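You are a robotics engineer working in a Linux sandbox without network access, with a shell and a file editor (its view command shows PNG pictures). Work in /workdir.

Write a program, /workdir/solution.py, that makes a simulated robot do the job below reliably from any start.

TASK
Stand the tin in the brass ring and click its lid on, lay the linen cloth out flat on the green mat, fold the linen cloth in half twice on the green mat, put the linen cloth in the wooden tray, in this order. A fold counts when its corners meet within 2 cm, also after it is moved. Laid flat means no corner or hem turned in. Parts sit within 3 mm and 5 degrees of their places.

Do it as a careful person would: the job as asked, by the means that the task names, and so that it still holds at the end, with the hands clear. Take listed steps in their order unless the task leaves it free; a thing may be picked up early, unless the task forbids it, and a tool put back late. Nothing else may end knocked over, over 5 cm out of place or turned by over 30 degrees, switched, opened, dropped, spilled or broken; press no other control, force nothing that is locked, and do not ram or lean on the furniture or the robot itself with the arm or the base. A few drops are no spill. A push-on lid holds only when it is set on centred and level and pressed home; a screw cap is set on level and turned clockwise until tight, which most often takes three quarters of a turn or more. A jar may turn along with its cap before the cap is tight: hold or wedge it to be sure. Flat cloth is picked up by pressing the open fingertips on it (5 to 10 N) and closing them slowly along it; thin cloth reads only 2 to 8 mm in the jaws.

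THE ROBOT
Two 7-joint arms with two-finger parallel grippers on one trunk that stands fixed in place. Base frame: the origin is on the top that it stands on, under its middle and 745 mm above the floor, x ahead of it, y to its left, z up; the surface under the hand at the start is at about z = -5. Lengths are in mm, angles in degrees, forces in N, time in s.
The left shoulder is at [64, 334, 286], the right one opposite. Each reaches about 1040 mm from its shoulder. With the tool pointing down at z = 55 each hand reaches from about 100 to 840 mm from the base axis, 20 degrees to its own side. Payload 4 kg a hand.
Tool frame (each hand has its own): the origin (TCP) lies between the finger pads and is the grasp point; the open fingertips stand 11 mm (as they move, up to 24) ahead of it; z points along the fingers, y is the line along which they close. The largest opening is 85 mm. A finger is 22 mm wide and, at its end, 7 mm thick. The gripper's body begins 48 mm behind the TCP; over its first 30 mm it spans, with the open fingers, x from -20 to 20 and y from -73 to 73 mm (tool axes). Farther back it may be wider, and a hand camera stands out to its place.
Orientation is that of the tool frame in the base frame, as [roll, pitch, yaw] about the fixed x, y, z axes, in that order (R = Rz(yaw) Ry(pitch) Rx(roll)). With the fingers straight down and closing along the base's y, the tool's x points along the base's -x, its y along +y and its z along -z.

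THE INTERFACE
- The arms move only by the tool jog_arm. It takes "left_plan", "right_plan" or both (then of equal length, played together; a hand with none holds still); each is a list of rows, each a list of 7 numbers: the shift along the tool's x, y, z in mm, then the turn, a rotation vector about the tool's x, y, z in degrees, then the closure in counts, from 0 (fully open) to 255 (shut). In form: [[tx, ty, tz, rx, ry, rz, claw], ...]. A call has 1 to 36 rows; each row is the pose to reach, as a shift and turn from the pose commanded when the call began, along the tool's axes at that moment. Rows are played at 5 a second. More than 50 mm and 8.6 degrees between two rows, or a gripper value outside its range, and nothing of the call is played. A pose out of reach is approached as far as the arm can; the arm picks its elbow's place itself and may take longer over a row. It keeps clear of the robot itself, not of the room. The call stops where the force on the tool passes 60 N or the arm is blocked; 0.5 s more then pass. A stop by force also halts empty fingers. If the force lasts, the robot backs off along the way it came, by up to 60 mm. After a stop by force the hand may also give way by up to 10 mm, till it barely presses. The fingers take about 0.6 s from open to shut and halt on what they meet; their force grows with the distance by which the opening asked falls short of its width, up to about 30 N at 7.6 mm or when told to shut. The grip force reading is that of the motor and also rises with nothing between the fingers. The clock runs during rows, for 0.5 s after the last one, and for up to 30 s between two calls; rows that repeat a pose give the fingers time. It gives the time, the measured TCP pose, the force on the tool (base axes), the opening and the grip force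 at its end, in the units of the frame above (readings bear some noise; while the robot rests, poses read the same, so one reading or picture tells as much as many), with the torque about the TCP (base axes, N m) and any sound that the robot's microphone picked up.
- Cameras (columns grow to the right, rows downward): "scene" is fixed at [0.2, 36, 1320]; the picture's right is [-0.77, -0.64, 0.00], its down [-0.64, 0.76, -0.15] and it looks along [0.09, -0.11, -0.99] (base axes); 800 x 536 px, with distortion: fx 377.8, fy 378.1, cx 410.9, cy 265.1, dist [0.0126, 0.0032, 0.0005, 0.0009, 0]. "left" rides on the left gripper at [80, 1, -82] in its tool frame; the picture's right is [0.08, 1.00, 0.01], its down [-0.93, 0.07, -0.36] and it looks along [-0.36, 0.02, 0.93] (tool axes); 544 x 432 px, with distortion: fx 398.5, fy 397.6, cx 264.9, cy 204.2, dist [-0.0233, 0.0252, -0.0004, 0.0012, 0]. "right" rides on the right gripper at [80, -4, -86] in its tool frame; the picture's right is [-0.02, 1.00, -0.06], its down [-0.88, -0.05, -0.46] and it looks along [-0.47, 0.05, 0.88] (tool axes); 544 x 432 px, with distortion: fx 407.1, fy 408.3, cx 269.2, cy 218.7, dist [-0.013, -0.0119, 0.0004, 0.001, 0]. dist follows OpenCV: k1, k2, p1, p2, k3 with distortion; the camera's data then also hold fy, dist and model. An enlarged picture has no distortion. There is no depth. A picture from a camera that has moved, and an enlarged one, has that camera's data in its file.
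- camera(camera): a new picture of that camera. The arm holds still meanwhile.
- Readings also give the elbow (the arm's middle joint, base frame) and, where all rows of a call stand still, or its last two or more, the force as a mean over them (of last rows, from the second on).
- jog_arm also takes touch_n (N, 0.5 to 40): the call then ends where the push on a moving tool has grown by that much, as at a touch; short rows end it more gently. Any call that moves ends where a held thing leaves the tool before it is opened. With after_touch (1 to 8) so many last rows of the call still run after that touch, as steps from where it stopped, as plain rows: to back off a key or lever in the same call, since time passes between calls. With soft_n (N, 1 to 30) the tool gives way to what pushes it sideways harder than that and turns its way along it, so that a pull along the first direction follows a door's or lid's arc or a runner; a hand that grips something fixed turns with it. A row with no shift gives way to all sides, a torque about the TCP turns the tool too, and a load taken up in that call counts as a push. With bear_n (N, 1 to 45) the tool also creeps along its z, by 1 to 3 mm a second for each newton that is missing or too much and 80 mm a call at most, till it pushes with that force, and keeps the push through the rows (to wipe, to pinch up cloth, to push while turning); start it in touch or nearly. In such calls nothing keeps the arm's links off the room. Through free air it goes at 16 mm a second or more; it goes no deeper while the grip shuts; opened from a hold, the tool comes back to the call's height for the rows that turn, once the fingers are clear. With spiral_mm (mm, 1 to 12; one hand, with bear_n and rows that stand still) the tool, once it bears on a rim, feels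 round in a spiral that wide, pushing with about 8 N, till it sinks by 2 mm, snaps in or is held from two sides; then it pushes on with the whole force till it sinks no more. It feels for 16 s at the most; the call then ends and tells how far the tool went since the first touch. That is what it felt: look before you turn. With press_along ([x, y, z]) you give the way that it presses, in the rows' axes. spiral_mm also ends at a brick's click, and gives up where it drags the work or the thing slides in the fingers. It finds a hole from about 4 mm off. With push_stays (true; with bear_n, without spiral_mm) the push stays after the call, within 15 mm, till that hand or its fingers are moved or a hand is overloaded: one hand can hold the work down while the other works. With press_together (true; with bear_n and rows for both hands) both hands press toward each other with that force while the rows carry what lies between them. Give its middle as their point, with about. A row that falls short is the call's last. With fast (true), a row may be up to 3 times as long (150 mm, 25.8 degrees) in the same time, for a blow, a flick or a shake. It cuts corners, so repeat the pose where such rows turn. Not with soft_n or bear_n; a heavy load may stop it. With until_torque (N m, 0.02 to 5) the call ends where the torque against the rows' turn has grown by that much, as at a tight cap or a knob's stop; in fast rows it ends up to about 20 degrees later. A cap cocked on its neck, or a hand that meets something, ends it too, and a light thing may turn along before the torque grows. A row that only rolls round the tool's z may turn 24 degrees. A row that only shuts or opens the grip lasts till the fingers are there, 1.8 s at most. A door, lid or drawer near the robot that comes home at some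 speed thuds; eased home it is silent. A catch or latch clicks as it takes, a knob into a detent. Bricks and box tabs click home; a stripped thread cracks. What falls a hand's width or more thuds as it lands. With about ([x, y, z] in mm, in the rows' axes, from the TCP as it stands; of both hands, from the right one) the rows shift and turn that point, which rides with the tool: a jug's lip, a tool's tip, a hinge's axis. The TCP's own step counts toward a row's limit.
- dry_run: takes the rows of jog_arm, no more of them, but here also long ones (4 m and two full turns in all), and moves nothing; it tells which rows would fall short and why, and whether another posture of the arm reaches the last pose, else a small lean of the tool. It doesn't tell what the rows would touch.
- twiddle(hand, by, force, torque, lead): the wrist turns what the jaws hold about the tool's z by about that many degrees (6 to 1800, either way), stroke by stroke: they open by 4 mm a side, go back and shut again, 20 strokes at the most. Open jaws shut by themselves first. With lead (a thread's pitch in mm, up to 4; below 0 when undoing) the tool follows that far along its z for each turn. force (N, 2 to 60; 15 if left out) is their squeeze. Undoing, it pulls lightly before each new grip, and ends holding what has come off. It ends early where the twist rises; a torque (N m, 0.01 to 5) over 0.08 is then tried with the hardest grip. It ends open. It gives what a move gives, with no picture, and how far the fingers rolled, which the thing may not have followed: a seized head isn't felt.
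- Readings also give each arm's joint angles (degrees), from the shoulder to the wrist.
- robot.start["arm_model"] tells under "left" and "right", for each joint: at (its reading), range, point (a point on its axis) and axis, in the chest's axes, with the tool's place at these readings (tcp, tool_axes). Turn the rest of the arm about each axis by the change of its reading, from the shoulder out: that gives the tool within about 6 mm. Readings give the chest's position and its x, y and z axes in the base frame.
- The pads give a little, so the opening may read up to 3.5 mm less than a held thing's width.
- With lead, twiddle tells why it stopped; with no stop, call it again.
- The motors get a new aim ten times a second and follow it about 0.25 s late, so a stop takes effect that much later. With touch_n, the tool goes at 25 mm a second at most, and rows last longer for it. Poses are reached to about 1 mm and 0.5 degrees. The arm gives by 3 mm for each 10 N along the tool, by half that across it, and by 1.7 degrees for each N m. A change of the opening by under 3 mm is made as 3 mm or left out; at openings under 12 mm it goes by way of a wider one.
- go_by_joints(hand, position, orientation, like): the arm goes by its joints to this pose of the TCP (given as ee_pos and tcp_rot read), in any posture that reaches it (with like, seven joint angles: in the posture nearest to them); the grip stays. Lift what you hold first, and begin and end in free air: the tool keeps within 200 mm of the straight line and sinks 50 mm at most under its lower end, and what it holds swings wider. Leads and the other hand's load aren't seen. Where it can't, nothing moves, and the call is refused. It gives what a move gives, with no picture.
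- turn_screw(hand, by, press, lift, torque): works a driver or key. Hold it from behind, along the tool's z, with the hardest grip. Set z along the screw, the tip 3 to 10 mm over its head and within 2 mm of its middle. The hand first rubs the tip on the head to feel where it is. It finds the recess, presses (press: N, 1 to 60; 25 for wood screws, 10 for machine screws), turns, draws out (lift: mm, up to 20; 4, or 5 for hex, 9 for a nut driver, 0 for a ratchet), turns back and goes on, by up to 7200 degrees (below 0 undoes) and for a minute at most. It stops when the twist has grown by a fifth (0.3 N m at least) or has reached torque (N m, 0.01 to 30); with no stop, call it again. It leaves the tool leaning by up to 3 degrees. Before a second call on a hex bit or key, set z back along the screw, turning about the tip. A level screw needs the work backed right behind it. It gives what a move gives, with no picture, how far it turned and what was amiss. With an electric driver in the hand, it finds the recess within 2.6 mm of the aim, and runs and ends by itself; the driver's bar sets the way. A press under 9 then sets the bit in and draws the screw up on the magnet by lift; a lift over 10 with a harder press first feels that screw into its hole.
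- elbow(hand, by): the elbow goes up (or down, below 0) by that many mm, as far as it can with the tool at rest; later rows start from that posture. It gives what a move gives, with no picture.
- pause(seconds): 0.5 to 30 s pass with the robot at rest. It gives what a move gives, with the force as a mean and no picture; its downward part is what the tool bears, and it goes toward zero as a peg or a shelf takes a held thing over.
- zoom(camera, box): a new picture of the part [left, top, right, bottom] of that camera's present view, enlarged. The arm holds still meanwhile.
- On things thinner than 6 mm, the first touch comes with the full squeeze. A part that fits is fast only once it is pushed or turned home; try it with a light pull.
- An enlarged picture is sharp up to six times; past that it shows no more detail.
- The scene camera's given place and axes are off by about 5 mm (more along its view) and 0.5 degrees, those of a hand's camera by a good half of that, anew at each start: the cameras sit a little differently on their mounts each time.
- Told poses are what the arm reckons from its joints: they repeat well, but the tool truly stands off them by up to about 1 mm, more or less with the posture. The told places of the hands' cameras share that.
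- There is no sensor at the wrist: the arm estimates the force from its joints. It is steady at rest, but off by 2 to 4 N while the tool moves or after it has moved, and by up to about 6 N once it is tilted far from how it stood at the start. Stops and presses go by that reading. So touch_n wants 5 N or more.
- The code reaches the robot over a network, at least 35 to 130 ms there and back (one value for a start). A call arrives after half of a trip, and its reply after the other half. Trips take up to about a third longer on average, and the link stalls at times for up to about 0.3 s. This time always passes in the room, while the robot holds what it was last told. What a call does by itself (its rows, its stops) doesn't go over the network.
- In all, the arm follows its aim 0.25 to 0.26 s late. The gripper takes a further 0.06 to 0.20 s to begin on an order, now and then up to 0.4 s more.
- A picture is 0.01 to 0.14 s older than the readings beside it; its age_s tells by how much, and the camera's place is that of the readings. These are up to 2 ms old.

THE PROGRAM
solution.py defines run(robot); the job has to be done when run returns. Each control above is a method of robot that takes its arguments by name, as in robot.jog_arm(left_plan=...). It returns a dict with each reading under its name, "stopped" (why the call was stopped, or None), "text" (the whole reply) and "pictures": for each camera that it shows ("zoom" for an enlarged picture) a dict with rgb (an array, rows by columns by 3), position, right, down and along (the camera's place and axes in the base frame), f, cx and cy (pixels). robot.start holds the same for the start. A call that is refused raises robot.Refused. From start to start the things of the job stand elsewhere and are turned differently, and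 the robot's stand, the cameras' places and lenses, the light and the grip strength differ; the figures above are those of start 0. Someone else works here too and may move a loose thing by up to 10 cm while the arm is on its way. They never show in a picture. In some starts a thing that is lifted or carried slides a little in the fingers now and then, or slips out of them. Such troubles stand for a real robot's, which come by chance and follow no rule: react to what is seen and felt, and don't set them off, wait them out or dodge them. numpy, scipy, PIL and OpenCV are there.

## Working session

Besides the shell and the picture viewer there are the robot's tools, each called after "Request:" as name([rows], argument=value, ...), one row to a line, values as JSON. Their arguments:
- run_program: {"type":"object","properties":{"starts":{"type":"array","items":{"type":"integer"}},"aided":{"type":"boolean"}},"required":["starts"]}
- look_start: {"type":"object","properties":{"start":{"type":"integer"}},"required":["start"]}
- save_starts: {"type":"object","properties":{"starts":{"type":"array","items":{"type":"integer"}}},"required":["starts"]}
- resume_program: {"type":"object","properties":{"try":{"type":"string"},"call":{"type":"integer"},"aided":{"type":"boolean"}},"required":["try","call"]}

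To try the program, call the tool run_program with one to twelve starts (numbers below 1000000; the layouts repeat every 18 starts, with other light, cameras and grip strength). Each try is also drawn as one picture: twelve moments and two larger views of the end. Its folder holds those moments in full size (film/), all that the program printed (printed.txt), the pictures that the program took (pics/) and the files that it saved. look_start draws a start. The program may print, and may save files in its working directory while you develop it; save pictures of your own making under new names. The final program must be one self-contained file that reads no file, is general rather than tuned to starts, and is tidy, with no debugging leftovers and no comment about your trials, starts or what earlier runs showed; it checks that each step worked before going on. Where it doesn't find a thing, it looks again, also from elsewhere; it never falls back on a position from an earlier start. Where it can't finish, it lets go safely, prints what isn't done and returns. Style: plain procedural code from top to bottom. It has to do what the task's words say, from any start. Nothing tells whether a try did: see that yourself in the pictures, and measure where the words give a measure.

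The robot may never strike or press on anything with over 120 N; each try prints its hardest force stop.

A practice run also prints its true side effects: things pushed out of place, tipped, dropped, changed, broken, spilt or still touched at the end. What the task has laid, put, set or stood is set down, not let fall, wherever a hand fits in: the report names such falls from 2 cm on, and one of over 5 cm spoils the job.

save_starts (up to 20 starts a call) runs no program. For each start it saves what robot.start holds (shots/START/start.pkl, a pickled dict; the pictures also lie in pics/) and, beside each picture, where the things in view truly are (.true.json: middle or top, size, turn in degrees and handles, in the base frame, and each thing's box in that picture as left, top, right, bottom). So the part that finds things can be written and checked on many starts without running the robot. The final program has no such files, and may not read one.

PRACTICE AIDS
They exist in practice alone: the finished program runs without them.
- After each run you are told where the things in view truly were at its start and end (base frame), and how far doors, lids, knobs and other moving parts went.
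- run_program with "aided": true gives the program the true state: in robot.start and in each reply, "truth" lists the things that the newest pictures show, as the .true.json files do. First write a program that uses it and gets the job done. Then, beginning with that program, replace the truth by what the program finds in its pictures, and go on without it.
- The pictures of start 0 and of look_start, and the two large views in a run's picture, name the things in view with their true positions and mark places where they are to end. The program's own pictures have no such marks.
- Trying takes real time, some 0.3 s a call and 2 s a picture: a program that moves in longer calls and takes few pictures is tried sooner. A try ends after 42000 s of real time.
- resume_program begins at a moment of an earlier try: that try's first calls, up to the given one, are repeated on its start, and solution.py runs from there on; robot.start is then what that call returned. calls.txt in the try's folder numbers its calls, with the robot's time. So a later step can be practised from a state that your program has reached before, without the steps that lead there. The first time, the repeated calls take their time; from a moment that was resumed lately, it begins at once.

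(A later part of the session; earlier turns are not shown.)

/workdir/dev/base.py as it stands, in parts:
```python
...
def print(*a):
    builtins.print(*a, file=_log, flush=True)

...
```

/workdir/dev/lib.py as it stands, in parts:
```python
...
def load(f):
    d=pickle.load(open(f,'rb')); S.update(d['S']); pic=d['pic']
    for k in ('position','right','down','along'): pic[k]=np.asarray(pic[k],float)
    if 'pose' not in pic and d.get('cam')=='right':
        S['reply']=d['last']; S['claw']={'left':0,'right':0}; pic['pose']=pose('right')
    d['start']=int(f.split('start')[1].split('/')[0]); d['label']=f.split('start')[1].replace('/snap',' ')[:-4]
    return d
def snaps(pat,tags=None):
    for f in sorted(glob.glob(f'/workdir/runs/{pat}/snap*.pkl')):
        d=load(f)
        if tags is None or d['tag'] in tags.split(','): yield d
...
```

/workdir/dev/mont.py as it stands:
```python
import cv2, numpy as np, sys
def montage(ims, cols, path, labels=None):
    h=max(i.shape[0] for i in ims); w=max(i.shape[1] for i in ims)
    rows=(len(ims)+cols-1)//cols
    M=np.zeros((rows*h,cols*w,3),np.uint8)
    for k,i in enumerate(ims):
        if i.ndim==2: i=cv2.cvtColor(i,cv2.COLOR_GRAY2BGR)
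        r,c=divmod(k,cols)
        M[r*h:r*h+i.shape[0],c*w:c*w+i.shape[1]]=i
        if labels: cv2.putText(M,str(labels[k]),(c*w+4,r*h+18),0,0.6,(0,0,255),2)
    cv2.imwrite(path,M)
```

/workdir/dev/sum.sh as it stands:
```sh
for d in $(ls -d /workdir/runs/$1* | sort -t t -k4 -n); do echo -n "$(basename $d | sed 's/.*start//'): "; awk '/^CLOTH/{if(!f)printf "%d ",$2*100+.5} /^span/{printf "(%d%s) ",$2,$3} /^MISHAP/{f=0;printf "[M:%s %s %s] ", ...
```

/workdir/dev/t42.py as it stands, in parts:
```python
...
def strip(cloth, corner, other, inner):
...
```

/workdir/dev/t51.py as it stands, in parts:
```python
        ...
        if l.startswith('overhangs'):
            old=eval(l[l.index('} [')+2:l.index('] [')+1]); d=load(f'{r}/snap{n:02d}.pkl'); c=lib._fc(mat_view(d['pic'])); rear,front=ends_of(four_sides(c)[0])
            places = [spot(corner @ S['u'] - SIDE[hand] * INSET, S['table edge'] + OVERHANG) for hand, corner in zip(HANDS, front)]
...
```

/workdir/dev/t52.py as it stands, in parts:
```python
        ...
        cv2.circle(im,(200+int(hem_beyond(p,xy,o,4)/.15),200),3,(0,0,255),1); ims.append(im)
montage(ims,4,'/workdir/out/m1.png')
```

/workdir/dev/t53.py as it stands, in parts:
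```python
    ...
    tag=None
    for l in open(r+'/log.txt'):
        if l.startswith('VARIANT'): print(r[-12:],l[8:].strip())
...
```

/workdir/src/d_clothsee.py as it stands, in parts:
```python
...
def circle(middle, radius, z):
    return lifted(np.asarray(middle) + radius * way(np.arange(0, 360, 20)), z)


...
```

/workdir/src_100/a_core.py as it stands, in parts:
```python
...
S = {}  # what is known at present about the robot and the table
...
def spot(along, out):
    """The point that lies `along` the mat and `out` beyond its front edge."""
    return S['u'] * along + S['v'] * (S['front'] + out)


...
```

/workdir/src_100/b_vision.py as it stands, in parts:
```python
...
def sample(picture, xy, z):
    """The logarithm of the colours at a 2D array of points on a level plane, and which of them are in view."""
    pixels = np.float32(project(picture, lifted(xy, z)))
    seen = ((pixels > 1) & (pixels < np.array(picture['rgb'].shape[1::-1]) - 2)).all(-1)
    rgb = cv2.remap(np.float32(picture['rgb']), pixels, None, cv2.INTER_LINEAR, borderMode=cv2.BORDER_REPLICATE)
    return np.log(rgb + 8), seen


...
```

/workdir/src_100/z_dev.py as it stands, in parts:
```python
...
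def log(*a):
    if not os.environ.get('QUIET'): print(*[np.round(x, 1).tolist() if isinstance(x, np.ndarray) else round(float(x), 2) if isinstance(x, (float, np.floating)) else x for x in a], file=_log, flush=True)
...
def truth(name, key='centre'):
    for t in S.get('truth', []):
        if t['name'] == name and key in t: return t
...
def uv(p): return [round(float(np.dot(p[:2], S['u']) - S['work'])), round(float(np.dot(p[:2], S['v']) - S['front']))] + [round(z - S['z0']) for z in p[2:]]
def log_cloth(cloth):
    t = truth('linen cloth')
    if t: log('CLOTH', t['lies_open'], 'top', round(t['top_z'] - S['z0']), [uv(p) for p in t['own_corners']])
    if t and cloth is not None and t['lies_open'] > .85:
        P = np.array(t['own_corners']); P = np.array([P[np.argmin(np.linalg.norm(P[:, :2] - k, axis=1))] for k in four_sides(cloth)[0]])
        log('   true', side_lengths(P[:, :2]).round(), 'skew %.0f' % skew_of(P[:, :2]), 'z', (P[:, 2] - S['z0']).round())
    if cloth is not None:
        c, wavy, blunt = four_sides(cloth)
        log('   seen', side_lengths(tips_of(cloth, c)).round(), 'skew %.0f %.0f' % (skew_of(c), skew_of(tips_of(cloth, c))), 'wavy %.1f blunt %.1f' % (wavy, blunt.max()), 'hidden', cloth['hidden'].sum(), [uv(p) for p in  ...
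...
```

Request:
run_program(starts=[222,223,224,225,226,227,228,229,230,231,232,233], aided=true)

```text
start 222: the program ran to its end; ended at 1641 s after 689 calls; force stops 0; side effects: none; picture: runs/100_start222/film.png
truly, at the start (base frame, mm): wooden tray middle [743.0, -280.0, 4.0], turned 138.0 degrees; wax tin middle [726.0, -306.0, 13.0], turned 138.0 degrees; tin lid middle [669.0, -240.0, 4.0], turned 138.0 degrees; linen cloth middle [573.0, -529.0, 10.0], its own corners [[606.0, -513.0, -8.0], [633.0, -403.0, 8.0], [483.0, -568.0, -8.0], [584.0, -673.0, -8.0]], 30% lying open; green mat top [176.0, -103.0, -8.0], turned 142.0 degrees; wooden tray top [714.0, -254.0, -2.0], turned 138.0 degrees; spring quoin middle [683.0, -696.0, 9.0], turned 113.0 degrees; letter i block middle [749.0, -516.0, 4.0], turned 172.0 degrees; wooden reglet middle [749.0, -591.0, 2.0], turned 148.0 degrees
truly, at the end (base frame, mm): wooden tray middle [743.0, -280.0, 4.0], turned 138.0 degrees; tin lid middle [810.0, -370.0, 26.0], turned 131.0 degrees; linen cloth middle [716.0, -245.0, 1.0], its own corners [[718.0, -137.0, 5.0], [718.0, -139.0, 10.0], [712.0, -134.0, -1.0], [713.0, -132.0, 8.0]], 26% lying open; green mat top [176.0, -103.0, -8.0], turned 142.0 degrees; wooden tray top [714.0, -254.0, -2.0], turned 138.0 degrees; letter i block middle [749.0, -516.0, 4.0], turned 172.0 degrees; wooden reglet middle [749.0, -591.0, 2.0], turned 148.0 degrees; star block middle [806.0, -513.0, 4.0], turned -166.0 degrees; spring quoin middle [683.0, -696.0, 9.0], turned 113.0 degrees; metal furniture bar middle [756.0, -660.0, 2.0], turned 150.0 degrees

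start 223: the program ran to its end; ended at 854 s after 344 calls; force stops 0; side effects: none; picture: runs/100_start223/film.png
truly, at the start (base frame, mm): wooden tray middle [578.0, -338.0, 10.0], turned 135.0 degrees; wax tin middle [560.0, -363.0, 19.0], turned 135.0 degrees; tin lid middle [508.0, -296.0, 10.0], turned 135.0 degrees; linen cloth middle [355.0, -462.0, 21.0], its own corners [[385.0, -456.0, -1.0], [392.0, -357.0, -1.0], [260.0, -506.0, -1.0], [355.0, -572.0, -1.0]], 27% lying open; green mat top [57.0, -70.0, -2.0], turned 132.0 degrees; wooden tray top [551.0, -311.0, 4.0], turned 135.0 degrees; metal furniture bar middle [500.0, -695.0, 8.0], turned 121.0 degrees; spring quoin middle [438.0, -757.0, 16.0], turned 88.0 degrees; letter i block middle [577.0, -566.0, 9.0], turned 169.0 degrees; wooden reglet middle [560.0, -661.0, 8.0], turned 144.0 degrees; star block middle [604.0, -628.0, 9.0], turned 132.0 degrees; letter b block middle [673.0, -621.0, 10.0], turned 157.0 degrees
truly, at the end (base frame, mm): wooden tray middle [578.0, -338.0, 10.0], turned 135.0 degrees; wax tin middle [639.0, -428.0, 19.0], turned 134.0 degrees; tin lid middle [639.0, -428.0, 31.0], turned 135.0 degrees; linen cloth middle [554.0, -301.0, 7.0], its own corners [[553.0, -189.0, 7.0], [553.0, -191.0, 10.0], [558.0, -192.0, 10.0], [555.0, -193.0, 11.0]], 26% lying open; green mat top [57.0, -70.0, -2.0], turned 132.0 degrees; wooden tray top [551.0, -311.0, 4.0], turned 135.0 degrees; letter i block middle [577.0, -566.0, 9.0], turned 169.0 degrees; star block middle [604.0, -628.0, 9.0], turned 132.0 degrees; wooden reglet middle [560.0, -661.0, 8.0], turned 144.0 degrees; metal furniture bar middle [500.0, -695.0, 8.0], turned 121.0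 degrees; letter b block middle [673.0, -621.0, 10.0], turned 157.0 degrees; spring quoin middle [438.0, -757.0, 16.0], turned 88.0 degrees

start 224: the program ran to its end; ended at 3614 s after 1490 calls; force stops 0; side effects: none; picture: runs/100_start224/film.png
truly, at the start (base frame, mm): wooden tray middle [542.0, -462.0, 7.0], turned 127.0 degrees; wax tin middle [521.0, -484.0, 16.0], turned 127.0 degrees; tin lid middle [478.0, -411.0, 7.0], turned 127.0 degrees; linen cloth middle [301.0, -586.0, 16.0], its own corners [[329.0, -569.0, -4.0], [347.0, -467.0, 3.0], [199.0, -608.0, -4.0], [257.0, -715.0, -4.0]], 31% lying open; green mat top [81.0, -131.0, -5.0], turned 123.0 degrees; wooden tray top [518.0, -432.0, 2.0], turned 127.0 degrees; letter i block middle [512.0, -685.0, 6.0], turned 83.0 degrees; star block middle [597.0, -746.0, 8.0], turned 101.0 degrees; wooden reglet middle [528.0, -824.0, 6.0], turned 87.0 degrees
truly, at the end (base frame, mm): wooden tray middle [546.0, -454.0, 7.0], turned 123.0 degrees; wax tin middle [588.0, -555.0, 16.0], turned 127.0 degrees; tin lid middle [588.0, -555.0, 28.0], turned 123.0 degrees; linen cloth middle [283.0, -208.0, 1.0], its own corners [[467.0, -257.0, 18.0], [306.0, -14.0, 8.0], [161.0, -102.0, 2.0], [320.0, -378.0, 1.0]], 69% lying open; green mat top [81.0, -131.0, -5.0], turned 123.0 degrees; wooden tray top [525.0, -422.0, 2.0], turned 123.0 degrees

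start 225: the program ran to its end; ended at 3220 s after 1295 calls; force stops 0; side effects: none; picture: runs/100_start225/film.png
truly, at the start (base frame, mm): wooden tray middle [582.0, -451.0, 11.0], turned 124.0 degrees; wax tin middle [560.0, -472.0, 20.0], turned 124.0 degrees; tin lid middle [521.0, -396.0, 11.0], turned 124.0 degrees; linen cloth middle [359.0, -578.0, 18.0], its own corners [[376.0, -556.0, -1.0], [399.0, -478.0, -1.0], [245.0, -593.0, -1.0], [384.0, -677.0, -1.0]], 26% lying open; green mat top [123.0, -92.0, -1.0], turned 121.0 degrees; wooden tray top [561.0, -419.0, 5.0], turned 124.0 degrees; letter i block middle [476.0, -680.0, 10.0], turned 83.0 degrees; star block middle [549.0, -692.0, 10.0], turned 92.0 degrees; wooden reglet middle [507.0, -782.0, 10.0], turned 116.0 degrees
truly, at the end (base frame, mm): wooden tray middle [583.0, -451.0, 11.0], turned 124.0 degrees; tin lid middle [627.0, -552.0, 32.0], turned 125.0 degrees; linen cloth middle [561.0, -411.0, 9.0], its own corners [[592.0, -313.0, 14.0], [593.0, -301.0, 5.0], [593.0, -301.0, 13.0], [580.0, -305.0, 12.0]], 27% lying open; green mat top [123.0, -92.0, -1.0], turned 121.0 degrees; wooden tray top [561.0, -419.0, 5.0], turned 124.0 degrees; letter i block middle [476.0, -680.0, 10.0], turned 83.0 degrees; star block middle [549.0, -692.0, 10.0], turned 92.0 degrees; wooden reglet middle [507.0, -782.0, 10.0], turned 116.0 degrees; metal furniture bar middle [422.0, -813.0, 10.0], turned 107.0 degrees; letter b block middle [625.0, -787.0, 10.0], turned 94.0 degrees; spring quoin middle [363.0, -858.0, 17.0], turned 81.0 degrees

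start 226: the program ran to its end; ended at 3052 s after 1162 calls; force stops 0; side effects: linen is still touched; picture: runs/100_start226/film.png
truly, at the start (base frame, mm): wooden tray middle [495.0, -425.0, 12.0], turned 128.0 degrees; wax tin middle [474.0, -448.0, 21.0], turned 128.0 degrees; tin lid middle [428.0, -372.0, 12.0], turned 128.0 degrees; linen cloth middle [252.0, -601.0, 22.0], its own corners [[280.0, -612.0, 0.0], [328.0, -510.0, 14.0], [151.0, -623.0, 0.0], [274.0, -681.0, 0.0]], 23% lying open; green mat top [24.0, -88.0, -1.0], turned 123.0 degrees; wooden tray top [471.0, -393.0, 6.0], turned 128.0 degrees; letter i block middle [406.0, -661.0, 11.0], turned 155.0 degrees; star block middle [502.0, -705.0, 11.0], turned 101.0 degrees; wooden reglet middle [387.0, -721.0, 9.0], turned 147.0 degrees; spring quoin middle [308.0, -780.0, 17.0], turned 109.0 degrees; metal furniture bar middle [406.0, -821.0, 9.0], turned 116.0 degrees; letter b block middle [507.0, -820.0, 12.0], turned 145.0 degrees
truly, at the end (base frame, mm): wooden tray middle [501.0, -431.0, 12.0], turned 128.0 degrees; wax tin middle [553.0, -532.0, 21.0], turned 128.0 degrees; tin lid middle [553.0, -532.0, 33.0], turned 128.0 degrees; linen cloth middle [193.0, -170.0, 6.0], its own corners [[116.0, -5.0, 0.0], [385.0, -154.0, 16.0], [253.0, -347.0, 3.0], [95.0, -110.0, 0.0]], 54% lying open; wooden tray top [476.0, -400.0, 6.0], turned 128.0 degrees

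start 227: the program ran to its end; ended at 2356 s after 973 calls; force stops 0; side effects: none; picture: runs/100_start227/film.png
truly, at the start (base frame, mm): wooden tray middle [605.0, -405.0, 3.0], turned 131.0 degrees; wax tin middle [586.0, -428.0, 12.0], turned 131.0 degrees; tin lid middle [538.0, -358.0, 3.0], turned 131.0 degrees; linen cloth middle [375.0, -548.0, 8.0], its own corners [[408.0, -547.0, -9.0], [447.0, -437.0, 0.0], [305.0, -570.0, -3.0], [378.0, -665.0, -9.0]], 31% lying open; green mat top [97.0, -93.0, -9.0], turned 128.0 degrees; wooden tray top [580.0, -376.0, -3.0], turned 131.0 degrees; letter i block middle [541.0, -580.0, 2.0], turned 148.0 degrees; wooden reglet middle [525.0, -688.0, 0.0], turned 121.0 degrees; star block middle [639.0, -689.0, 3.0], turned 164.0 degrees; metal furniture bar middle [530.0, -787.0, 1.0], turned 120.0 degrees; spring quoin middle [431.0, -842.0, 7.0], turned 146.0 degrees; letter b block middle [650.0, -768.0, 3.0], turned 152.0 degrees
truly, at the end (base frame, mm): wooden tray middle [605.0, -405.0, 3.0], turned 131.0 degrees; wax tin middle [662.0, -499.0, 12.0], turned 131.0 degrees; tin lid middle [662.0, -499.0, 23.0], turned 125.0 degrees; linen cloth middle [581.0, -366.0, -1.0], its own corners [[600.0, -266.0, 1.0], [598.0, -257.0, -2.0], [603.0, -256.0, -2.0], [597.0, -256.0, -1.0]], 26% lying open; green mat top [97.0, -93.0, -9.0], turned 128.0 degrees; wooden tray top [580.0, -376.0, -3.0], turned 131.0 degrees; letter i block middle [541.0, -580.0, 2.0], turned 148.0 degrees; wooden reglet middle [525.0, -688.0, 0.0], turned 121.0 degrees; star block middle [639.0, -689.0, 3.0], turned 164.0 degrees; metal furniture bar middle [530.0, -787.0, 1.0], turned 120.0 degrees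; letter b block middle [650.0, -768.0, 3.0], turned 152.0 degrees; spring quoin middle [431.0, -842.0, 7.0], turned 146.0 degrees

start 228: the program ran to its end; ended at 1219 s after 486 calls; force stops 0; side effects: none; picture: runs/100_start228/film.png
truly, at the start (base frame, mm): wooden tray middle [540.0, -444.0, 5.0], turned 124.0 degrees; wax tin middle [518.0, -465.0, 14.0], turned 124.0 degrees; tin lid middle [478.0, -388.0, 5.0], turned 124.0 degrees; linen cloth middle [331.0, -637.0, 13.0], its own corners [[353.0, -601.0, -6.0], [351.0, -508.0, 10.0], [254.0, -707.0, 6.0], [360.0, -739.0, -6.0]], 28% lying open; green mat top [35.0, -116.0, -7.0], turned 128.0 degrees; wooden tray top [518.0, -412.0, -1.0], turned 124.0 degrees; letter i block middle [470.0, -654.0, 5.0], turned 130.0 degrees; metal furniture bar middle [431.0, -726.0, 3.0], turned 118.0 degrees; star block middle [573.0, -693.0, 6.0], turned 163.0 degrees; wooden reglet middle [504.0, -770.0, 3.0], turned 115.0 degrees; spring quoin middle [419.0, -870.0, 10.0], turned 138.0 degrees; letter b block middle [584.0, -816.0, 5.0], turned 138.0 degrees
truly, at the end (base frame, mm): wooden tray middle [540.0, -444.0, 5.0], turned 124.0 degrees; wax tin middle [583.0, -544.0, 14.0], turned 125.0 degrees; tin lid middle [583.0, -544.0, 26.0], turned 124.0 degrees; linen cloth middle [522.0, -402.0, 4.0], its own corners [[552.0, -305.0, 20.0], [552.0, -295.0, 0.0], [552.0, -295.0, 3.0], [551.0, -294.0, 4.0]], 25% lying open; green mat top [35.0, -116.0, -7.0], turned 128.0 degrees; wooden tray top [519.0, -412.0, -1.0], turned 124.0 degrees; letter i block middle [470.0, -654.0, 5.0], turned 130.0 degrees; star block middle [573.0, -693.0, 6.0], turned 163.0 degrees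; metal furniture bar middle [431.0, -726.0, 3.0], turned 118.0 degrees; wooden reglet middle [504.0, -770.0, 3.0], turned 115.0 degrees; letter b block middle [584.0, -816.0, 5.0], turned 138.0 degrees; spring quoin middle [419.0, -870.0, 10.0], turned 138.0 degrees

start 229: the program ran to its end; ended at 1329 s after 550 calls; force stops 0; side effects: none; picture: runs/100_start229/film.png
truly, at the start (base frame, mm): wooden tray middle [533.0, -450.0, 11.0], turned 120.0 degrees; wax tin middle [508.0, -470.0, 21.0], turned 120.0 degrees; tin lid middle [472.0, -388.0, 11.0], turned 120.0 degrees; linen cloth middle [267.0, -613.0, 18.0], its own corners [[292.0, -585.0, -1.0], [297.0, -495.0, 13.0], [195.0, -688.0, -1.0], [305.0, -673.0, -1.0]], 26% lying open; green mat top [61.0, -109.0, -1.0], turned 123.0 degrees; wooden tray top [512.0, -415.0, 5.0], turned 120.0 degrees; letter i block middle [490.0, -692.0, 10.0], turned 132.0 degrees; star block middle [572.0, -707.0, 10.0], turned 111.0 degrees; wooden reglet middle [451.0, -752.0, 8.0], turned 112.0 degrees; metal furniture bar middle [420.0, -824.0, 8.0], turned 122.0 degrees; letter b block middle [598.0, -797.0, 11.0], turned 86.0 degrees
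truly, at the end (base frame, mm): wooden tray middle [534.0, -453.0, 11.0], turned 121.0 degrees; wax tin middle [573.0, -560.0, 21.0], turned 120.0 degrees; tin lid middle [573.0, -560.0, 33.0], turned 121.0 degrees; linen cloth middle [520.0, -410.0, 8.0], its own corners [[552.0, -303.0, 5.0], [556.0, -307.0, 6.0], [548.0, -305.0, 7.0], [550.0, -312.0, 17.0]], 26% lying open; green mat top [61.0, -109.0, -1.0], turned 123.0 degrees; wooden tray top [513.0, -418.0, 5.0], turned 121.0 degrees; letter i block middle [490.0, -692.0, 10.0], turned 132.0 degrees; star block middle [572.0, -707.0, 10.0], turned 111.0 degrees; wooden reglet middle [451.0, -752.0, 8.0], turned 112.0 degrees; metal furniture bar middle [420.0, -824.0, 8.0], turned 122.0 degrees; letter b block middle [598.0, -797.0, 11.0], turned 86.0 degrees; spring quoin middle [354.0, -862.0, 16.0], turned 117.0 degrees

start 230: the program ran to its end; ended at 1050 s after 441 calls; force stops 0; side effects: none; picture: runs/100_start230/film.png
truly, at the start (base frame, mm): wooden tray middle [628.0, -475.0, 7.0], turned 128.0 degrees; wax tin middle [608.0, -502.0, 17.0], turned 128.0 degrees; tin lid middle [560.0, -424.0, 7.0], turned 128.0 degrees; linen cloth middle [424.0, -641.0, 14.0], its own corners [[449.0, -617.0, -5.0], [435.0, -523.0, 13.0], [332.0, -717.0, -5.0], [484.0, -691.0, -5.0]], 27% lying open; green mat top [120.0, -165.0, -6.0], turned 129.0 degrees; wooden tray top [603.0, -443.0, 1.0], turned 128.0 degrees; letter i block middle [537.0, -673.0, 5.0], turned 84.0 degrees
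truly, at the end (base frame, mm): wooden tray middle [628.0, -475.0, 7.0], turned 128.0 degrees; wax tin middle [684.0, -579.0, 17.0], turned 129.0 degrees; tin lid middle [684.0, -579.0, 30.0], turned 129.0 degrees; linen cloth middle [605.0, -435.0, 3.0], its own corners [[632.0, -329.0, 4.0], [632.0, -325.0, 3.0], [620.0, -330.0, 7.0], [624.0, -329.0, 7.0]], 26% lying open; green mat top [120.0, -165.0, -6.0], turned 129.0 degrees; wooden tray top [603.0, -443.0, 1.0], turned 128.0 degrees; letter i block middle [537.0, -673.0, 5.0], turned 84.0 degrees; wooden reglet middle [556.0, -779.0, 4.0], turned 129.0 degrees; star block middle [679.0, -723.0, 7.0], turned 141.0 degrees; spring quoin middle [439.0, -847.0, 11.0], turned -180.0 degrees; metal furniture bar middle [533.0, -862.0, 5.0], turned 114.0 degrees

start 231: the program ran to its end; ended at 3757 s after 1604 calls; force stops 0; side effects: linen is still touched; picture: runs/100_start231/film.png
truly, at the start (base frame, mm): wooden tray middle [689.0, -278.0, 6.0], turned 140.0 degrees; wax tin middle [674.0, -304.0, 15.0], turned 140.0 degrees; tin lid middle [615.0, -241.0, 6.0], turned 140.0 degrees; linen cloth middle [447.0, -466.0, 15.0], its own corners [[473.0, -452.0, -5.0], [467.0, -355.0, -5.0], [338.0, -500.0, -5.0], [482.0, -579.0, -5.0]], 28% lying open; green mat top [127.0, -68.0, -6.0], turned 138.0 degrees; wooden tray top [660.0, -253.0, 0.0], turned 140.0 degrees; letter i block middle [668.0, -491.0, 6.0], turned 109.0 degrees; wooden reglet middle [663.0, -578.0, 5.0], turned 124.0 degrees; spring quoin middle [591.0, -729.0, 10.0], turned 157.0 degrees
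truly, at the end (base frame, mm): wooden tray middle [690.0, -278.0, 6.0], turned 140.0 degrees; tin lid middle [759.0, -364.0, 27.0], turned 139.0 degrees; linen cloth middle [378.0, -24.0, 244.0], its own corners [[519.0, -149.0, 337.0], [471.0, -110.0, 76.0], [271.0, 114.0, 119.0], [299.0, 47.0, 332.0]], 14% lying open; green mat top [127.0, -68.0, -6.0], turned 138.0 degrees; wooden tray top [660.0, -253.0, 0.0], turned 140.0 degrees

start 232: the program ran to its end; ended at 1441 s after 582 calls; force stops 0; side effects: none; picture: runs/100_start232/film.png
truly, at the start (base frame, mm): wooden tray middle [658.0, -556.0, 3.0], turned 125.0 degrees; wax tin middle [636.0, -577.0, 12.0], turned 125.0 degrees; tin lid middle [595.0, -501.0, 3.0], turned 125.0 degrees; linen cloth middle [443.0, -681.0, 11.0], its own corners [[457.0, -765.0, -7.0], [475.0, -554.0, -9.0], [439.0, -618.0, -9.0], [463.0, -734.0, -9.0]], 25% lying open; green mat top [127.0, -156.0, -9.0], turned 125.0 degrees; wooden tray top [636.0, -524.0, -3.0], turned 125.0 degrees; letter i block middle [528.0, -686.0, 2.0], turned 136.0 degrees
truly, at the end (base frame, mm): wooden tray middle [658.0, -556.0, 3.0], turned 125.0 degrees; wax tin middle [703.0, -657.0, 12.0], turned 125.0 degrees; tin lid middle [703.0, -657.0, 24.0], turned 131.0 degrees; linen cloth middle [634.0, -516.0, 2.0], its own corners [[653.0, -410.0, 8.0], [655.0, -409.0, 7.0], [655.0, -406.0, 1.0], [663.0, -412.0, 0.0]], 25% lying open; green mat top [127.0, -156.0, -9.0], turned 125.0 degrees; wooden tray top [636.0, -524.0, -3.0], turned 125.0 degrees; letter i block middle [529.0, -677.0, 2.0], turned 111.0 degrees; star block middle [592.0, -784.0, 3.0], turned 109.0 degrees; wooden reglet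 middle [553.0, -828.0, 0.0], turned 112.0 degrees; metal furniture bar middle [493.0, -852.0, 1.0], turned 120.0 degrees; spring quoin middle [408.0, -848.0, 8.0], turned 72.0 degrees; letter b block middle [661.0, -817.0, 2.0], turned 145.0 degrees

start 233: the program ran to its end; ended at 941 s after 370 calls; force stops 0; side effects: none; picture: runs/100_start233/film.png
truly, at the start (base frame, mm): wooden tray middle [558.0, -339.0, 8.0], turned 97.0 degrees; wax tin middle [530.0, -347.0, 16.0], turned 97.0 degrees; tin lid middle [529.0, -266.0, 8.0], turned 97.0 degrees; linen cloth middle [250.0, -366.0, 13.0], its own corners [[288.0, -373.0, -3.0], [365.0, -292.0, 9.0], [125.0, -330.0, -3.0], [171.0, -448.0, -3.0]], 29% lying open; green mat top [240.0, 153.0, -4.0], turned 102.0 degrees; wooden tray top [553.0, -303.0, 2.0], turned 97.0 degrees; letter i block middle [409.0, -547.0, 8.0], turned 110.0 degrees; star block middle [501.0, -634.0, 8.0], turned 142.0 degrees; wooden reglet middle [385.0, -665.0, 6.0], turned 86.0 degrees; letter b block middle [437.0, -705.0, 7.0], turned 108.0 degrees
truly, at the end (base frame, mm): wooden tray middle [558.0, -339.0, 8.0], turned 97.0 degrees; wax tin middle [552.0, -443.0, 16.0], turned 98.0 degrees; tin lid middle [552.0, -443.0, 27.0], turned 97.0 degrees; linen cloth middle [561.0, -298.0, 5.0], its own corners [[628.0, -212.0, 2.0], [632.0, -216.0, 10.0], [629.0, -209.0, 3.0], [632.0, -214.0, 3.0]], 25% lying open; green mat top [240.0, 153.0, -4.0], turned 102.0 degrees; wooden tray top [553.0, -303.0, 2.0], turned 97.0 degrees; wooden reglet middle [385.0, -665.0, 6.0], turned 86.0 degrees; letter b block middle [437.0, -705.0, 7.0], turned 108.0 degrees; metal furniture bar middle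 [311.0, -607.0, 6.0], turned 95.0 degrees; spring quoin middle [230.0, -630.0, 12.0], turned 75.0 degrees; letter i block middle [409.0, -547.0, 8.0], turned 110.0 degrees; star block middle [501.0, -634.0, 8.0], turned 142.0 degrees; type chase middle [454.0, -876.0, 7.0], turned 91.0 degrees; bookplate leaflet middle [182.0, -940.0, 135.0], turned 87.0 degrees
```

```bash
cd /workdir; sh dev/sum.sh 100; cd dev; python3 t37.py 100 one,two,tray
```

```text
222: tin lid  30 F 31 (365g) 50 (264g) 76 (294O) 78 PB 95 s95 s95 s96 q97 FOLD1 {[-0 -3] w4 b1 G13} FOLD2 {[4 9 2 3] w7 b5 G19} [M:folded cloth's meet] 27 (171g) 65 (302O) 72 (308O) 61 PB 96 s96 s! s96 s96 s96 s97 s97 q100 q99 (314I) 100 s100 s! q100 (304I) 98 s98 s98 FOLD1 {[-1 2] w4 b2 G11} FOLD2 {[5 -1 -1 7] w2 b4 G13} {stripes [19.2 49.1 77.8] [7 8 6]} {stands 2.23 G13} {[-0 3] w2 b3 G13} TRAY {[-2 -1 1 4] w2 b3 G13} {stripes [17.4 47.9 77.5] [8 6 4]} {stands 2.51 G13} t=1641 rt=2465
223: tin lid  27 F 27 (188g) 58 (226g) 57 (282g) 63 (254g) 60 (294g) 80 (301O) 78 PB 99 s99 FOLD1 {[-2 -2] w3 b3 G7} FOLD2 {[-3 -2 -0 3] w2 b4 G11} {stripes [24.7 53 82] [3 5 1]} {stands 2.08 G11} {[-0 -1] w1 b3 G13} TRAY {[-3 -2 -2 -3] w3 b2 G7} {stripes [24.9 53 81.6] [3 4 0]} {stands 0.48 G7} t=854 rt=1507
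224: tin spiral lid  31 F 39 (314g) 38 (265g) 69 (292O) 73 PB 90 s! s! s89 s! s90 s89 s90 s90 q90 (296I) 92 s! s! s92 s92 s! s91 s91 s91 (263g) 88 s! s91 s90 s92 s91 s! s93 (298O) 80 PB 94 s95 s93 PB 94 s! s94 s! s93 s! q95 FOLD1 {[-3 0] w6 b4 G18} [M:folded cloth's meet] 49 PI 48 REF OOR (290g) 64 [M:fingers got cloth] 63 (310g) 57 (278g) 61 (298g) 89 s! s91 s! s91 s91 s90 s92 s! q93 (305O) 74 PB 93 s93 s93 s94 s94 s93 s93 s! s! q94 (309I) 95 s94 s96 s95 q95 s95 s! s! q97 (303I) 96 s97 s97 s96 s98 s96 q96 q97 FOLD1 {[-5 2] w6 b6 G16} [M:folded cloth's meet] 49 PI 48 OOR (273g) 61 (307g) 60 (299g) 45 (256g) 29 (281g) 31 SH 40 (283g) 42 (233g) 28 (261g) 23 (203g) 22 SH 24 (232g) 35 (273g) 39 (303g) << RuntimeError('dev time limit')>> <<RuntimeError: dev time limit>> t=3614 rt=5400
225: tin lid  26 F 36 (364g) 41 (268g) 71 (305O) 77 PB 94 s93 s95 s! s95 s93 s93 s94 s94 q95 q96 (307I) 97 s97 s96 s97 FOLD1 {[-1 2] w5 b5 G17} FOLD2 {[2 2 3 8] w2 b5 G17} [M:folded cloth's meet] 25 (157g) 33 (266g) 38 (308g) 72 (305O) 75 PI 61 (314I) 62 (297I) 60 (309O) 73 SH 40 (291g) 70 (308O) 70 (310I) 82 (308O) 78 PB 94 s94 s93 s94 s! s94 s94 (310I) 92 s94 s94 s94 s! s93 (311I) 98 s97 q98 FOLD1 {[2 3] w4 b8 G9} [M:folded cloth's meet] 50 PI 49 (291g) 44 (311g) 85 s89 s97 s97 s98 s98 q99 s! q97 (309O) 81 PB 100 s98 s! s98 s98 (311I) 100 s100 s100 FOLD1 {[-3 -7] w2 b3 G26} FOLD2 {[6 -3 -2 3] w5 b4 G16} {stripes [35.9 65.3 95.2] [0 1 1]} {stands 2.14 G16} {[-2 6] w2 b3 G24} TRAY {[2 -1 -3 -1] w6 b5 G15} {stripes [35 63.9 93.9] [5 3 2]} {stands 2.85 G15} t=3220 rt=4916
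226: tin lid  23 F 38 OOR (205g) 55 (232g) 60 (255g) 72 (270g) 72 (255g) 67 (260g) 74 (236g) 68 SH [M:fingers got cloth] 69 (239g) 70 [M:fingers got cloth] 69 (257g) 67 SLIP [M:move with stopped] 27 SH 24 (253g) 65 (232g) 79 (309O) 79 PB 99 s99 s! s! s! s! s! s! (306O) 82 PB 100 s99 s! s! s! s! s! FOLD1 {[-3 -0] w6 b6 G16} [M:folded cloth's meet] 50 PI 49 OOR (263g) 28 (300g) 31 (312g) 50 (308I) 68 (299O) 77 PB 96 s! s95 s! s! s! s! (306O) 79 PB 97 s! s! s! s! s97 s! q97 (299I) 96 s! s! s! s! s! s! (260g) 93 s! s! s! s94 s94 s! s! q96 s! (261g) 79 [M:fingers got cloth] 78 [M:fingers got cloth] 72 SLIP [M:move with stopped] 41 (362g) 50 (341g) 56 (245g) 57 (346g) 39 (233g) 74 SH 34 (361g) 48 [M:fingers got cloth] 48 (354g) 42 (222g) 35 (202g) 34 SH 34 (314g) 39 (293g) 54 << RuntimeError('dev time limit')>> <<RuntimeError: dev time limit>> t=3051 rt=5401
227: tin lid  31 F 34 [M:fingers got cloth] 34 (227g) 40 SLIP [M:move with stopped] 31 (346g) 55 (290O) 81 (300I) 93 s93 s93 s90 s91 s91 s! q93 (308O) 76 PB 94 s93 s94 s94 s! s! q92 (307I) 93 s93 s94 s! q93 s95 (305O) 81 PB 98 s! s98 s98 (309O) 80 PB 100 s! s100 s100 (303I) 94 s! s94 s95 s95 s95 s95 s95 q98 (304O) 79 PB 98 s99 s99 s98 PB 99 (308I) 98 s98 q100 FOLD1 {[1 1] w1 b3 G7} FOLD2 {[1 -1 -1 -0] w2 b4 G13} {stripes [31.5 60.7 89.8] [7 6 6]} {stands 1.7 G13} {[-2 2] w2 b2 G13} TRAY {[-2 -4 -7 -3] w2 b6 G11} {stripes [30.9 59.8 89.4] [6 4 3]} {stands 0.78 G11} t=2355 rt=3343
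228: tin lid  28 F 44 (251g) 38 (297g) 51 REF (296O) 71 PI 60 (309O) 64 PI 88 PI 88 s! s89 s! s! s90 s! q93 q94 q94 (301I) 96 s96 s97 s! s! s97 q99 q98 FOLD1 {[-2 -1] w2 b3 G15} FOLD2 {[3 3 -0 4] w2 b5 G28} {stripes [30.7 60.3 90] [5 6 5]} {stands 9.78 G28} {[-0 6] w2 b4 G32} TRAY {[-0 -1 -5 -4] w4 b5 G22} {stripes [31.7 60.9 90.4] [3 3 2]} {stands 10.36 G22} t=1218 rt=1857
229: tin lid  26 F 31 (377g) 37 (216g) 29 [M:fingers got cloth] 28 (264g) 36 (296g) 47 (371g) 33 (261g) 56 (230g) 64 SLIP [M:cloth was hand] 41 (258g) 74 (294O) 77 PB 96 s95 s96 s96 s97 s! q97 FOLD1 {[-5 -2] w3 b4 G15} FOLD2 {[-4 -2 2 3] w2 b5 G14} {stripes [23.3 52 80.6] [1 1 4]} {stands 3.15 G14} {[2 -2] w2 b4 G19} TRAY {[-1 -2 -1 -4] w4 b4 G15} {stripes [24.9 54.1 82.9] [0 0 1]} {stands 1.52 G15} t=1328 rt=2432
230: tin lid  27 F 29 (238g) 58 (234g) 85 s92 s! s! s! s94 s96 s96 PI 67 (300O) 60 PI 87 PI 69 (312O) 79 PB 99 s! s97 s! s98 q100 FOLD1 {[-2 1] w3 b3 G9} FOLD2 {[0 -3 3 1] w4 b6 G14} {stripes [26 52.1 82.4] [0 0 0]} {stands 1.68 G14} {[2 3] w1 b4 G18} TRAY {[1 -1 -4 -4] w3 b4 G14} {stripes [25.8 54 84.1] [0 0 0]} {stands -0.28 G14} t=1050 rt=1596
231: tin lid  28 F 42 [M:fingers got cloth] 48 (283g) 44 (218g) 37 (264g) 30 (381g) 46 SH 37 (321g) 53 (297O) 72 (297I) 90 s91 s91 s91 s93 s94 s94 s93 s92 q95 q95 FOLD1 {[-0 4] w6 b6 G11} [M:folded cloth's meet] 49 PI 48 (290I) 52 (288I) 57 (294I) 58 (282O) 80 PB 85 s88 s89 s91 s92 s88 s90 s89 q89 q89 PB 90 q89 (306I) 96 s96 s96 s97 s97 s97 s96 s97 (296I) 95 s95 s94 s95 FOLD1 {[-4 4] w6 b3 G7} [M:folded cloth's meet] 48 PI 48 (284I) 56 (300I) 58 (280g) 91 s93 s93 s95 s95 s! s95 FOLD1 {[-4 2] w4 b4 G14} FOLD2 {[15 -4 6 12] w3 b6 G23} [M:folded cloth's meet] 26 (156g) 89 (314g) 84 (302O) 75 PB 93 (300I) 95 s96 s97 s95 s93 q98 q98 FOLD1 {[0 2] w6 b4 G18}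 [M:folded cloth's meet] 50 PI 49 (311I) 98 s98 FOLD1 {[-3 -2] w5 b4 G13} FOLD2 {[1 4 6 1] w7 b7 G17} [M:folded cloth's meet] 26 (153g) 81 (338g) 64 (302O) 71 << RuntimeError('dev time limit')>> <<RuntimeError: dev time limit>> t=3756 rt=5402
232: tin lid  25 F 39 SLIP [M:move with stopped] 26 (218g) 34 (192g) 39 (281g) 71 (302O) 78 PB 91 s90 s90 PB 91 s90 s! s! s92 s! q93 q93 q93 FOLD1 {[-15 -8] w10 b1 G21} [M:folded cloth's meet] 45 PI 45 (293g) 34 (307g) 67 (307I) 94 s94 PB 95 s95 s! s! q95 q96 FOLD1 {[-7 0] w4 b4 G19} FOLD2 {[3 -1 5 5] w4 b5 G17} {stripes [32.1 59.8 88.7] [2 2 4]} {stands 6.06 G17} {[5 4] w4 b5 G17} OOR OOR TRAY {[-6 1 3 3] w7 b4 G13} {stripes [27.1 56.6 86.1] [2 3 3]} {stands 4.63 G13} t=1440 rt=2150
233: tin lid  29 F 36 (151g) 46 (262g) 52 (226g) 64 (235g) 78 (318O) 80 PB 99 FOLD1 {[-2 -2] w5 b7 G10} [M:folded cloth's meet] 50 PI 49 (305I) 100 s100 FOLD1 {[-2 -0] w3 b2 G7} FOLD2 {[-0 -3 -0 4] w2 b3 G12} {stripes [26 52.4 81.5] [3 0 0]} {stands 0.21 G12} {[0 -1] w2 b2 G15} TRAY {[-3 -1 -7 -1] w2 b6 G10} {stripes [24.5 53.1 82.5] [0 0 0]} {stands 1.87 G10} t=940 rt=1650
100_start222 one  L1-L2  -2   5  -9 | L4-L3  -4   1 -12 | top-low -18 331 -10 | G 335 334
100_start222 two  L1-L2  -1   8  -7 | L4-L3  -6   2   5 | top-low -13   0   4 | G 19 17
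100_start222 one  L1-L2  -4  -2 -10 | L4-L3  -5   3  -6 | top-low -15 333  -6 | G 336 336
100_start222 two  L1-L2  -3   2  -9 | L4-L3  -3   1   5 | top-low   3   6   4 | G 12 8
100_start222 tray L1-L2  -3   0  -9 | L4-L3  -2   1   5 | top-low   0   7   4 | G 13 8
100_start223 one  L1-L2   1  -2  -8 | L4-L3  -1   2  -6 | top-low -10 333  -9 | G 335 335
100_start223 two  L1-L2  -1  -2  -4 | L4-L3  -2  -3   2 | top-low   2   6   3 | G 10 9
100_start223 tray L1-L2   1  -2  -4 | L4-L3  -3  -1   0 | top-low   1   4   2 | G 7 6
100_start224 one  L1-L2 -14 -12   3 | L4-L3  -4 -11  -3 | top-low -12 326  -5 | G 338 338
100_start224 one  L1-L2 -11 -12   5 | L4-L3   1  -6  -6 | top-low  -3 328  -3 | G 337 337
100_start225 one  L1-L2 -11 -11  -8 | L4-L3  -3   0  -7 | top-low -12 329 -11 | G 335 335
100_start225 two  L1-L2 -12 -11  -2 | L4-L3   1   5   6 | top-low   2  -8   7 | G 16 16
100_start225 one  L1-L2  -5  -1   7 | L4-L3  -2  -6  -7 | top-low  -1 321 -10 | G 325 325
100_start225 one  L1-L2  -2 -10  -7 | L4-L3  25  -5  -3 | top-low -39 329  -2 | G 340 340
100_start225 two  L1-L2  -2  -2  -6 | L4-L3   8  13   5 | top-low  -8   2   5 | G 16 15
100_start225 tray L1-L2   0   0  -8 | L4-L3   6  13   2 | top-low -10   3   4 | G 15 14
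100_start226 one  L1-L2   3 -12 -10 | L4-L3   1   1   0 | top-low  -7 329  -8 | G 336 336
100_start227 one  L1-L2  -6  -1  -2 | L4-L3  -6  -4  -2 | top-low -16 335  -5 | G 338 338
100_start227 two  L1-L2  -6  -2   0 | L4-L3  -6  10   3 | top-low  -4   1   1 | G 12 11
100_start227 tray L1-L2  -5  -2   0 | L4-L3  -4   9   2 | top-low  -4   2   2 | G 11 10
100_start228 one  L1-L2  -2  -4   0 | L4-L3  -6   2 -14 | top-low -14 334   5 | G 337 337
100_start228 two  L1-L2   0  -1  -1 | L4-L3  -7   9  22 | top-low   1   7  13 | G 27 12
100_start228 tray L1-L2   0   0  -3 | L4-L3  -6   9  16 | top-low  -3   3  10 | G 22 10
100_start229 one  L1-L2  -4  -6   0 | L4-L3  -3  -9 -12 | top-low -11 329  -8 | G 337 337
100_start229 two  L1-L2  -5  -5   0 | L4-L3   1   7   7 | top-low  -3   2   7 | G 13 8
100_start229 tray L1-L2  -1  -6  -1 | L4-L3  -2   7  10 | top-low  -6   0   6 | G 15 9
100_start230 one  L1-L2   2  -3  -2 | L4-L3  -8   3  -4 | top-low -17 328 -12 | G 331 331
100_start230 two  L1-L2   1  -4  -1 | L4-L3  -6  -2   0 | top-low  -8  -6   5 | G 15 14
100_start230 tray L1-L2   2  -3  -1 | L4-L3  -3  -1   0 | top-low  -9  -4   3 | G 13 12
100_start231 one  L1-L2  -7   2  -6 | L4-L3  -7   2   8 | top-low -20 320  -8 | G 323 323
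100_start231 one  L1-L2   4  -1   3 | L4-L3  -6   1  -3 | top-low -18 326 -11 | G 328 327
100_start231 one  L1-L2  -5   0   0 | L4-L3 -14   0   2 | top-low -17 329   1 | G 330 330
100_start231 two  L1-L2  -5  -2  -1 | L4-L3  -1  19   4 | top-low  -2 -12   2 | G 23 23
100_start231 one  L1-L2 -18  -3   3 | L4-L3  -1  -3  -2 | top-low -10 330 -11 | G 333 333
100_start231 one  L1-L2 -10  -2  -1 | L4-L3 -10   6  -4 | top-low -12 327 -10 | G 331 331
100_start231 two  L1-L2  -9  -5  -1 | L4-L3 -10  -2   3 | top-low   6   2   4 | G 17 17
100_start232 one  L1-L2  -8  -9  -7 | L4-L3 -13   4 -17 | top-low  -8 325   4 | G 332 332
100_start232 one  L1-L2   0  10  -3 | L4-L3 -14  11  -3 | top-low -13 324 -10 | G 335 335
100_start232 two  L1-L2   1   9  -1 | L4-L3  -8  -1   6 | top-low  -3  -3   9 | G 17 11
100_start232 tray L1-L2   3  10  -1 | L4-L3  -2   0   1 | top-low  -4  -2   7 | G 12 10
100_start233 one  L1-L2  -8  -7   0 | L4-L3   3  -2  -5 | top-low -17 332  -1 | G 337 337
100_start233 one  L1-L2  -6  -1   0 | L4-L3  -2  -6  -4 | top-low -15 335  -2 | G 339 339
100_start233 two  L1-L2  -7  -2   0 | L4-L3   1  10   6 | top-low   1   2   3 | G 11 10
100_start233 tray L1-L2  -3  -2  -1 | L4-L3   2   7   7 | top-low   0   0   4 | G 10 7
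one 22 median [ -5.   -2.5  -1.5  -4.    0.5  -4.  -13.5 329.5  -8.  335.6 335.4] 
     mad [4.4 4.4 6.7 4.4 4.4 3.  5.2 4.4 4.4 3.6 3.7]
two 13 median [-3.  -2.  -1.  -3.   5.   5.  -2.   2.   4.  16.1 12.2] 
     mad [4.4 3.  1.5 5.9 7.4 1.5 6.7 6.7 2.2 4.5 4.6]
slid 9 median [-4.  -1.  -4.  -2.   7.   6.  -0.5  3.   9.5 17.5 11.2] 
     mad [3.  3.  7.4 4.4 7.4 3.  5.2 4.4 6.7 5.5 1.7]
tray 9 median [ 0.  -2.  -1.  -2.   7.   2.  -4.5  2.5  4.  13.  10.4] 
     mad [3.  3.  1.5 1.5 8.9 3.  5.9 3.  3.  3.2 2.8]
```

```bash
cd /workdir/dev; cat > t56.py <<'EOF'
# cloth views with the pair chosen after each
import os; os.environ['QUIET']='1'
from lib import *
import re
r=glob.glob('/workdir/runs/'+sys.argv[1])[0]; lo,hi=int(sys.argv[2]),int(sys.argv[3]); cols=int(sys.argv[4]); W=int(sys.argv[5])
acts={}; n=0
for l in open(r+'/log.txt'):
    if l.startswith('  snap'): n=int(l.split()[1])
    elif l.startswith(('pair','smooth','square','shake','pull ','span','MISHAP')): acts.setdefault(n,[]).append(l.strip())
ims=[]
for n in sorted(acts):
    if not lo<=n<=hi: continue
    if len(sys.argv)>6 and not any(a.startswith(('pair','shake')) for a in acts[n]): continue
    d=load(f'{r}/snap{n:02d}.pkl')
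    t=np.linspace(-290,290,W); U,V=np.meshgrid(t,t[:int(W*.85)])
    xy=spot(S['work'],-170)+U[...,None]*S['u']+V[...,None]*S['v']
    c,seen=sample(d['pic'],xy,S['z0']+2); im=np.uint8(np.clip(np.exp(c)-8,0,255)*seen[...,None])[...,::-1].copy()
    px=lambda p:(int((p[0]+290)/580*W),int((p[1]+170+290)/580*W))
    T=truth('linen cloth')
    if T:
        for p in T['own_corners']: cv2.circle(im,px(uv(p)),3,(255,0,0),-1)
    txt=''
    for a in acts[n]:
        pts=[eval(x) for x in re.findall(r'\[-?\d+, -?\d+\]',a)]
        if a.startswith('pair'): cv2.circle(im,px(pts[0]),7,(0,0,255),1); cv2.circle(im,px(pts[1]),7,(0,255,255),1)
        elif a.startswith('span'): txt+=' %d%s'%(float(a.split()[1]),a.split()[2])
        else: txt+=' '+a[:2]
    cv2.putText(im,'%d %s%s'%(n,T['lies_open'] if T else '',txt),(3,12),0,.42,(0,0,255),1); ims.append(im)
montage(ims,cols,'/workdir/out/m1.png'); print(len(ims))
EOF
python3 t56.py '100*226' 0 200 6 260 p
```

```text
44
```

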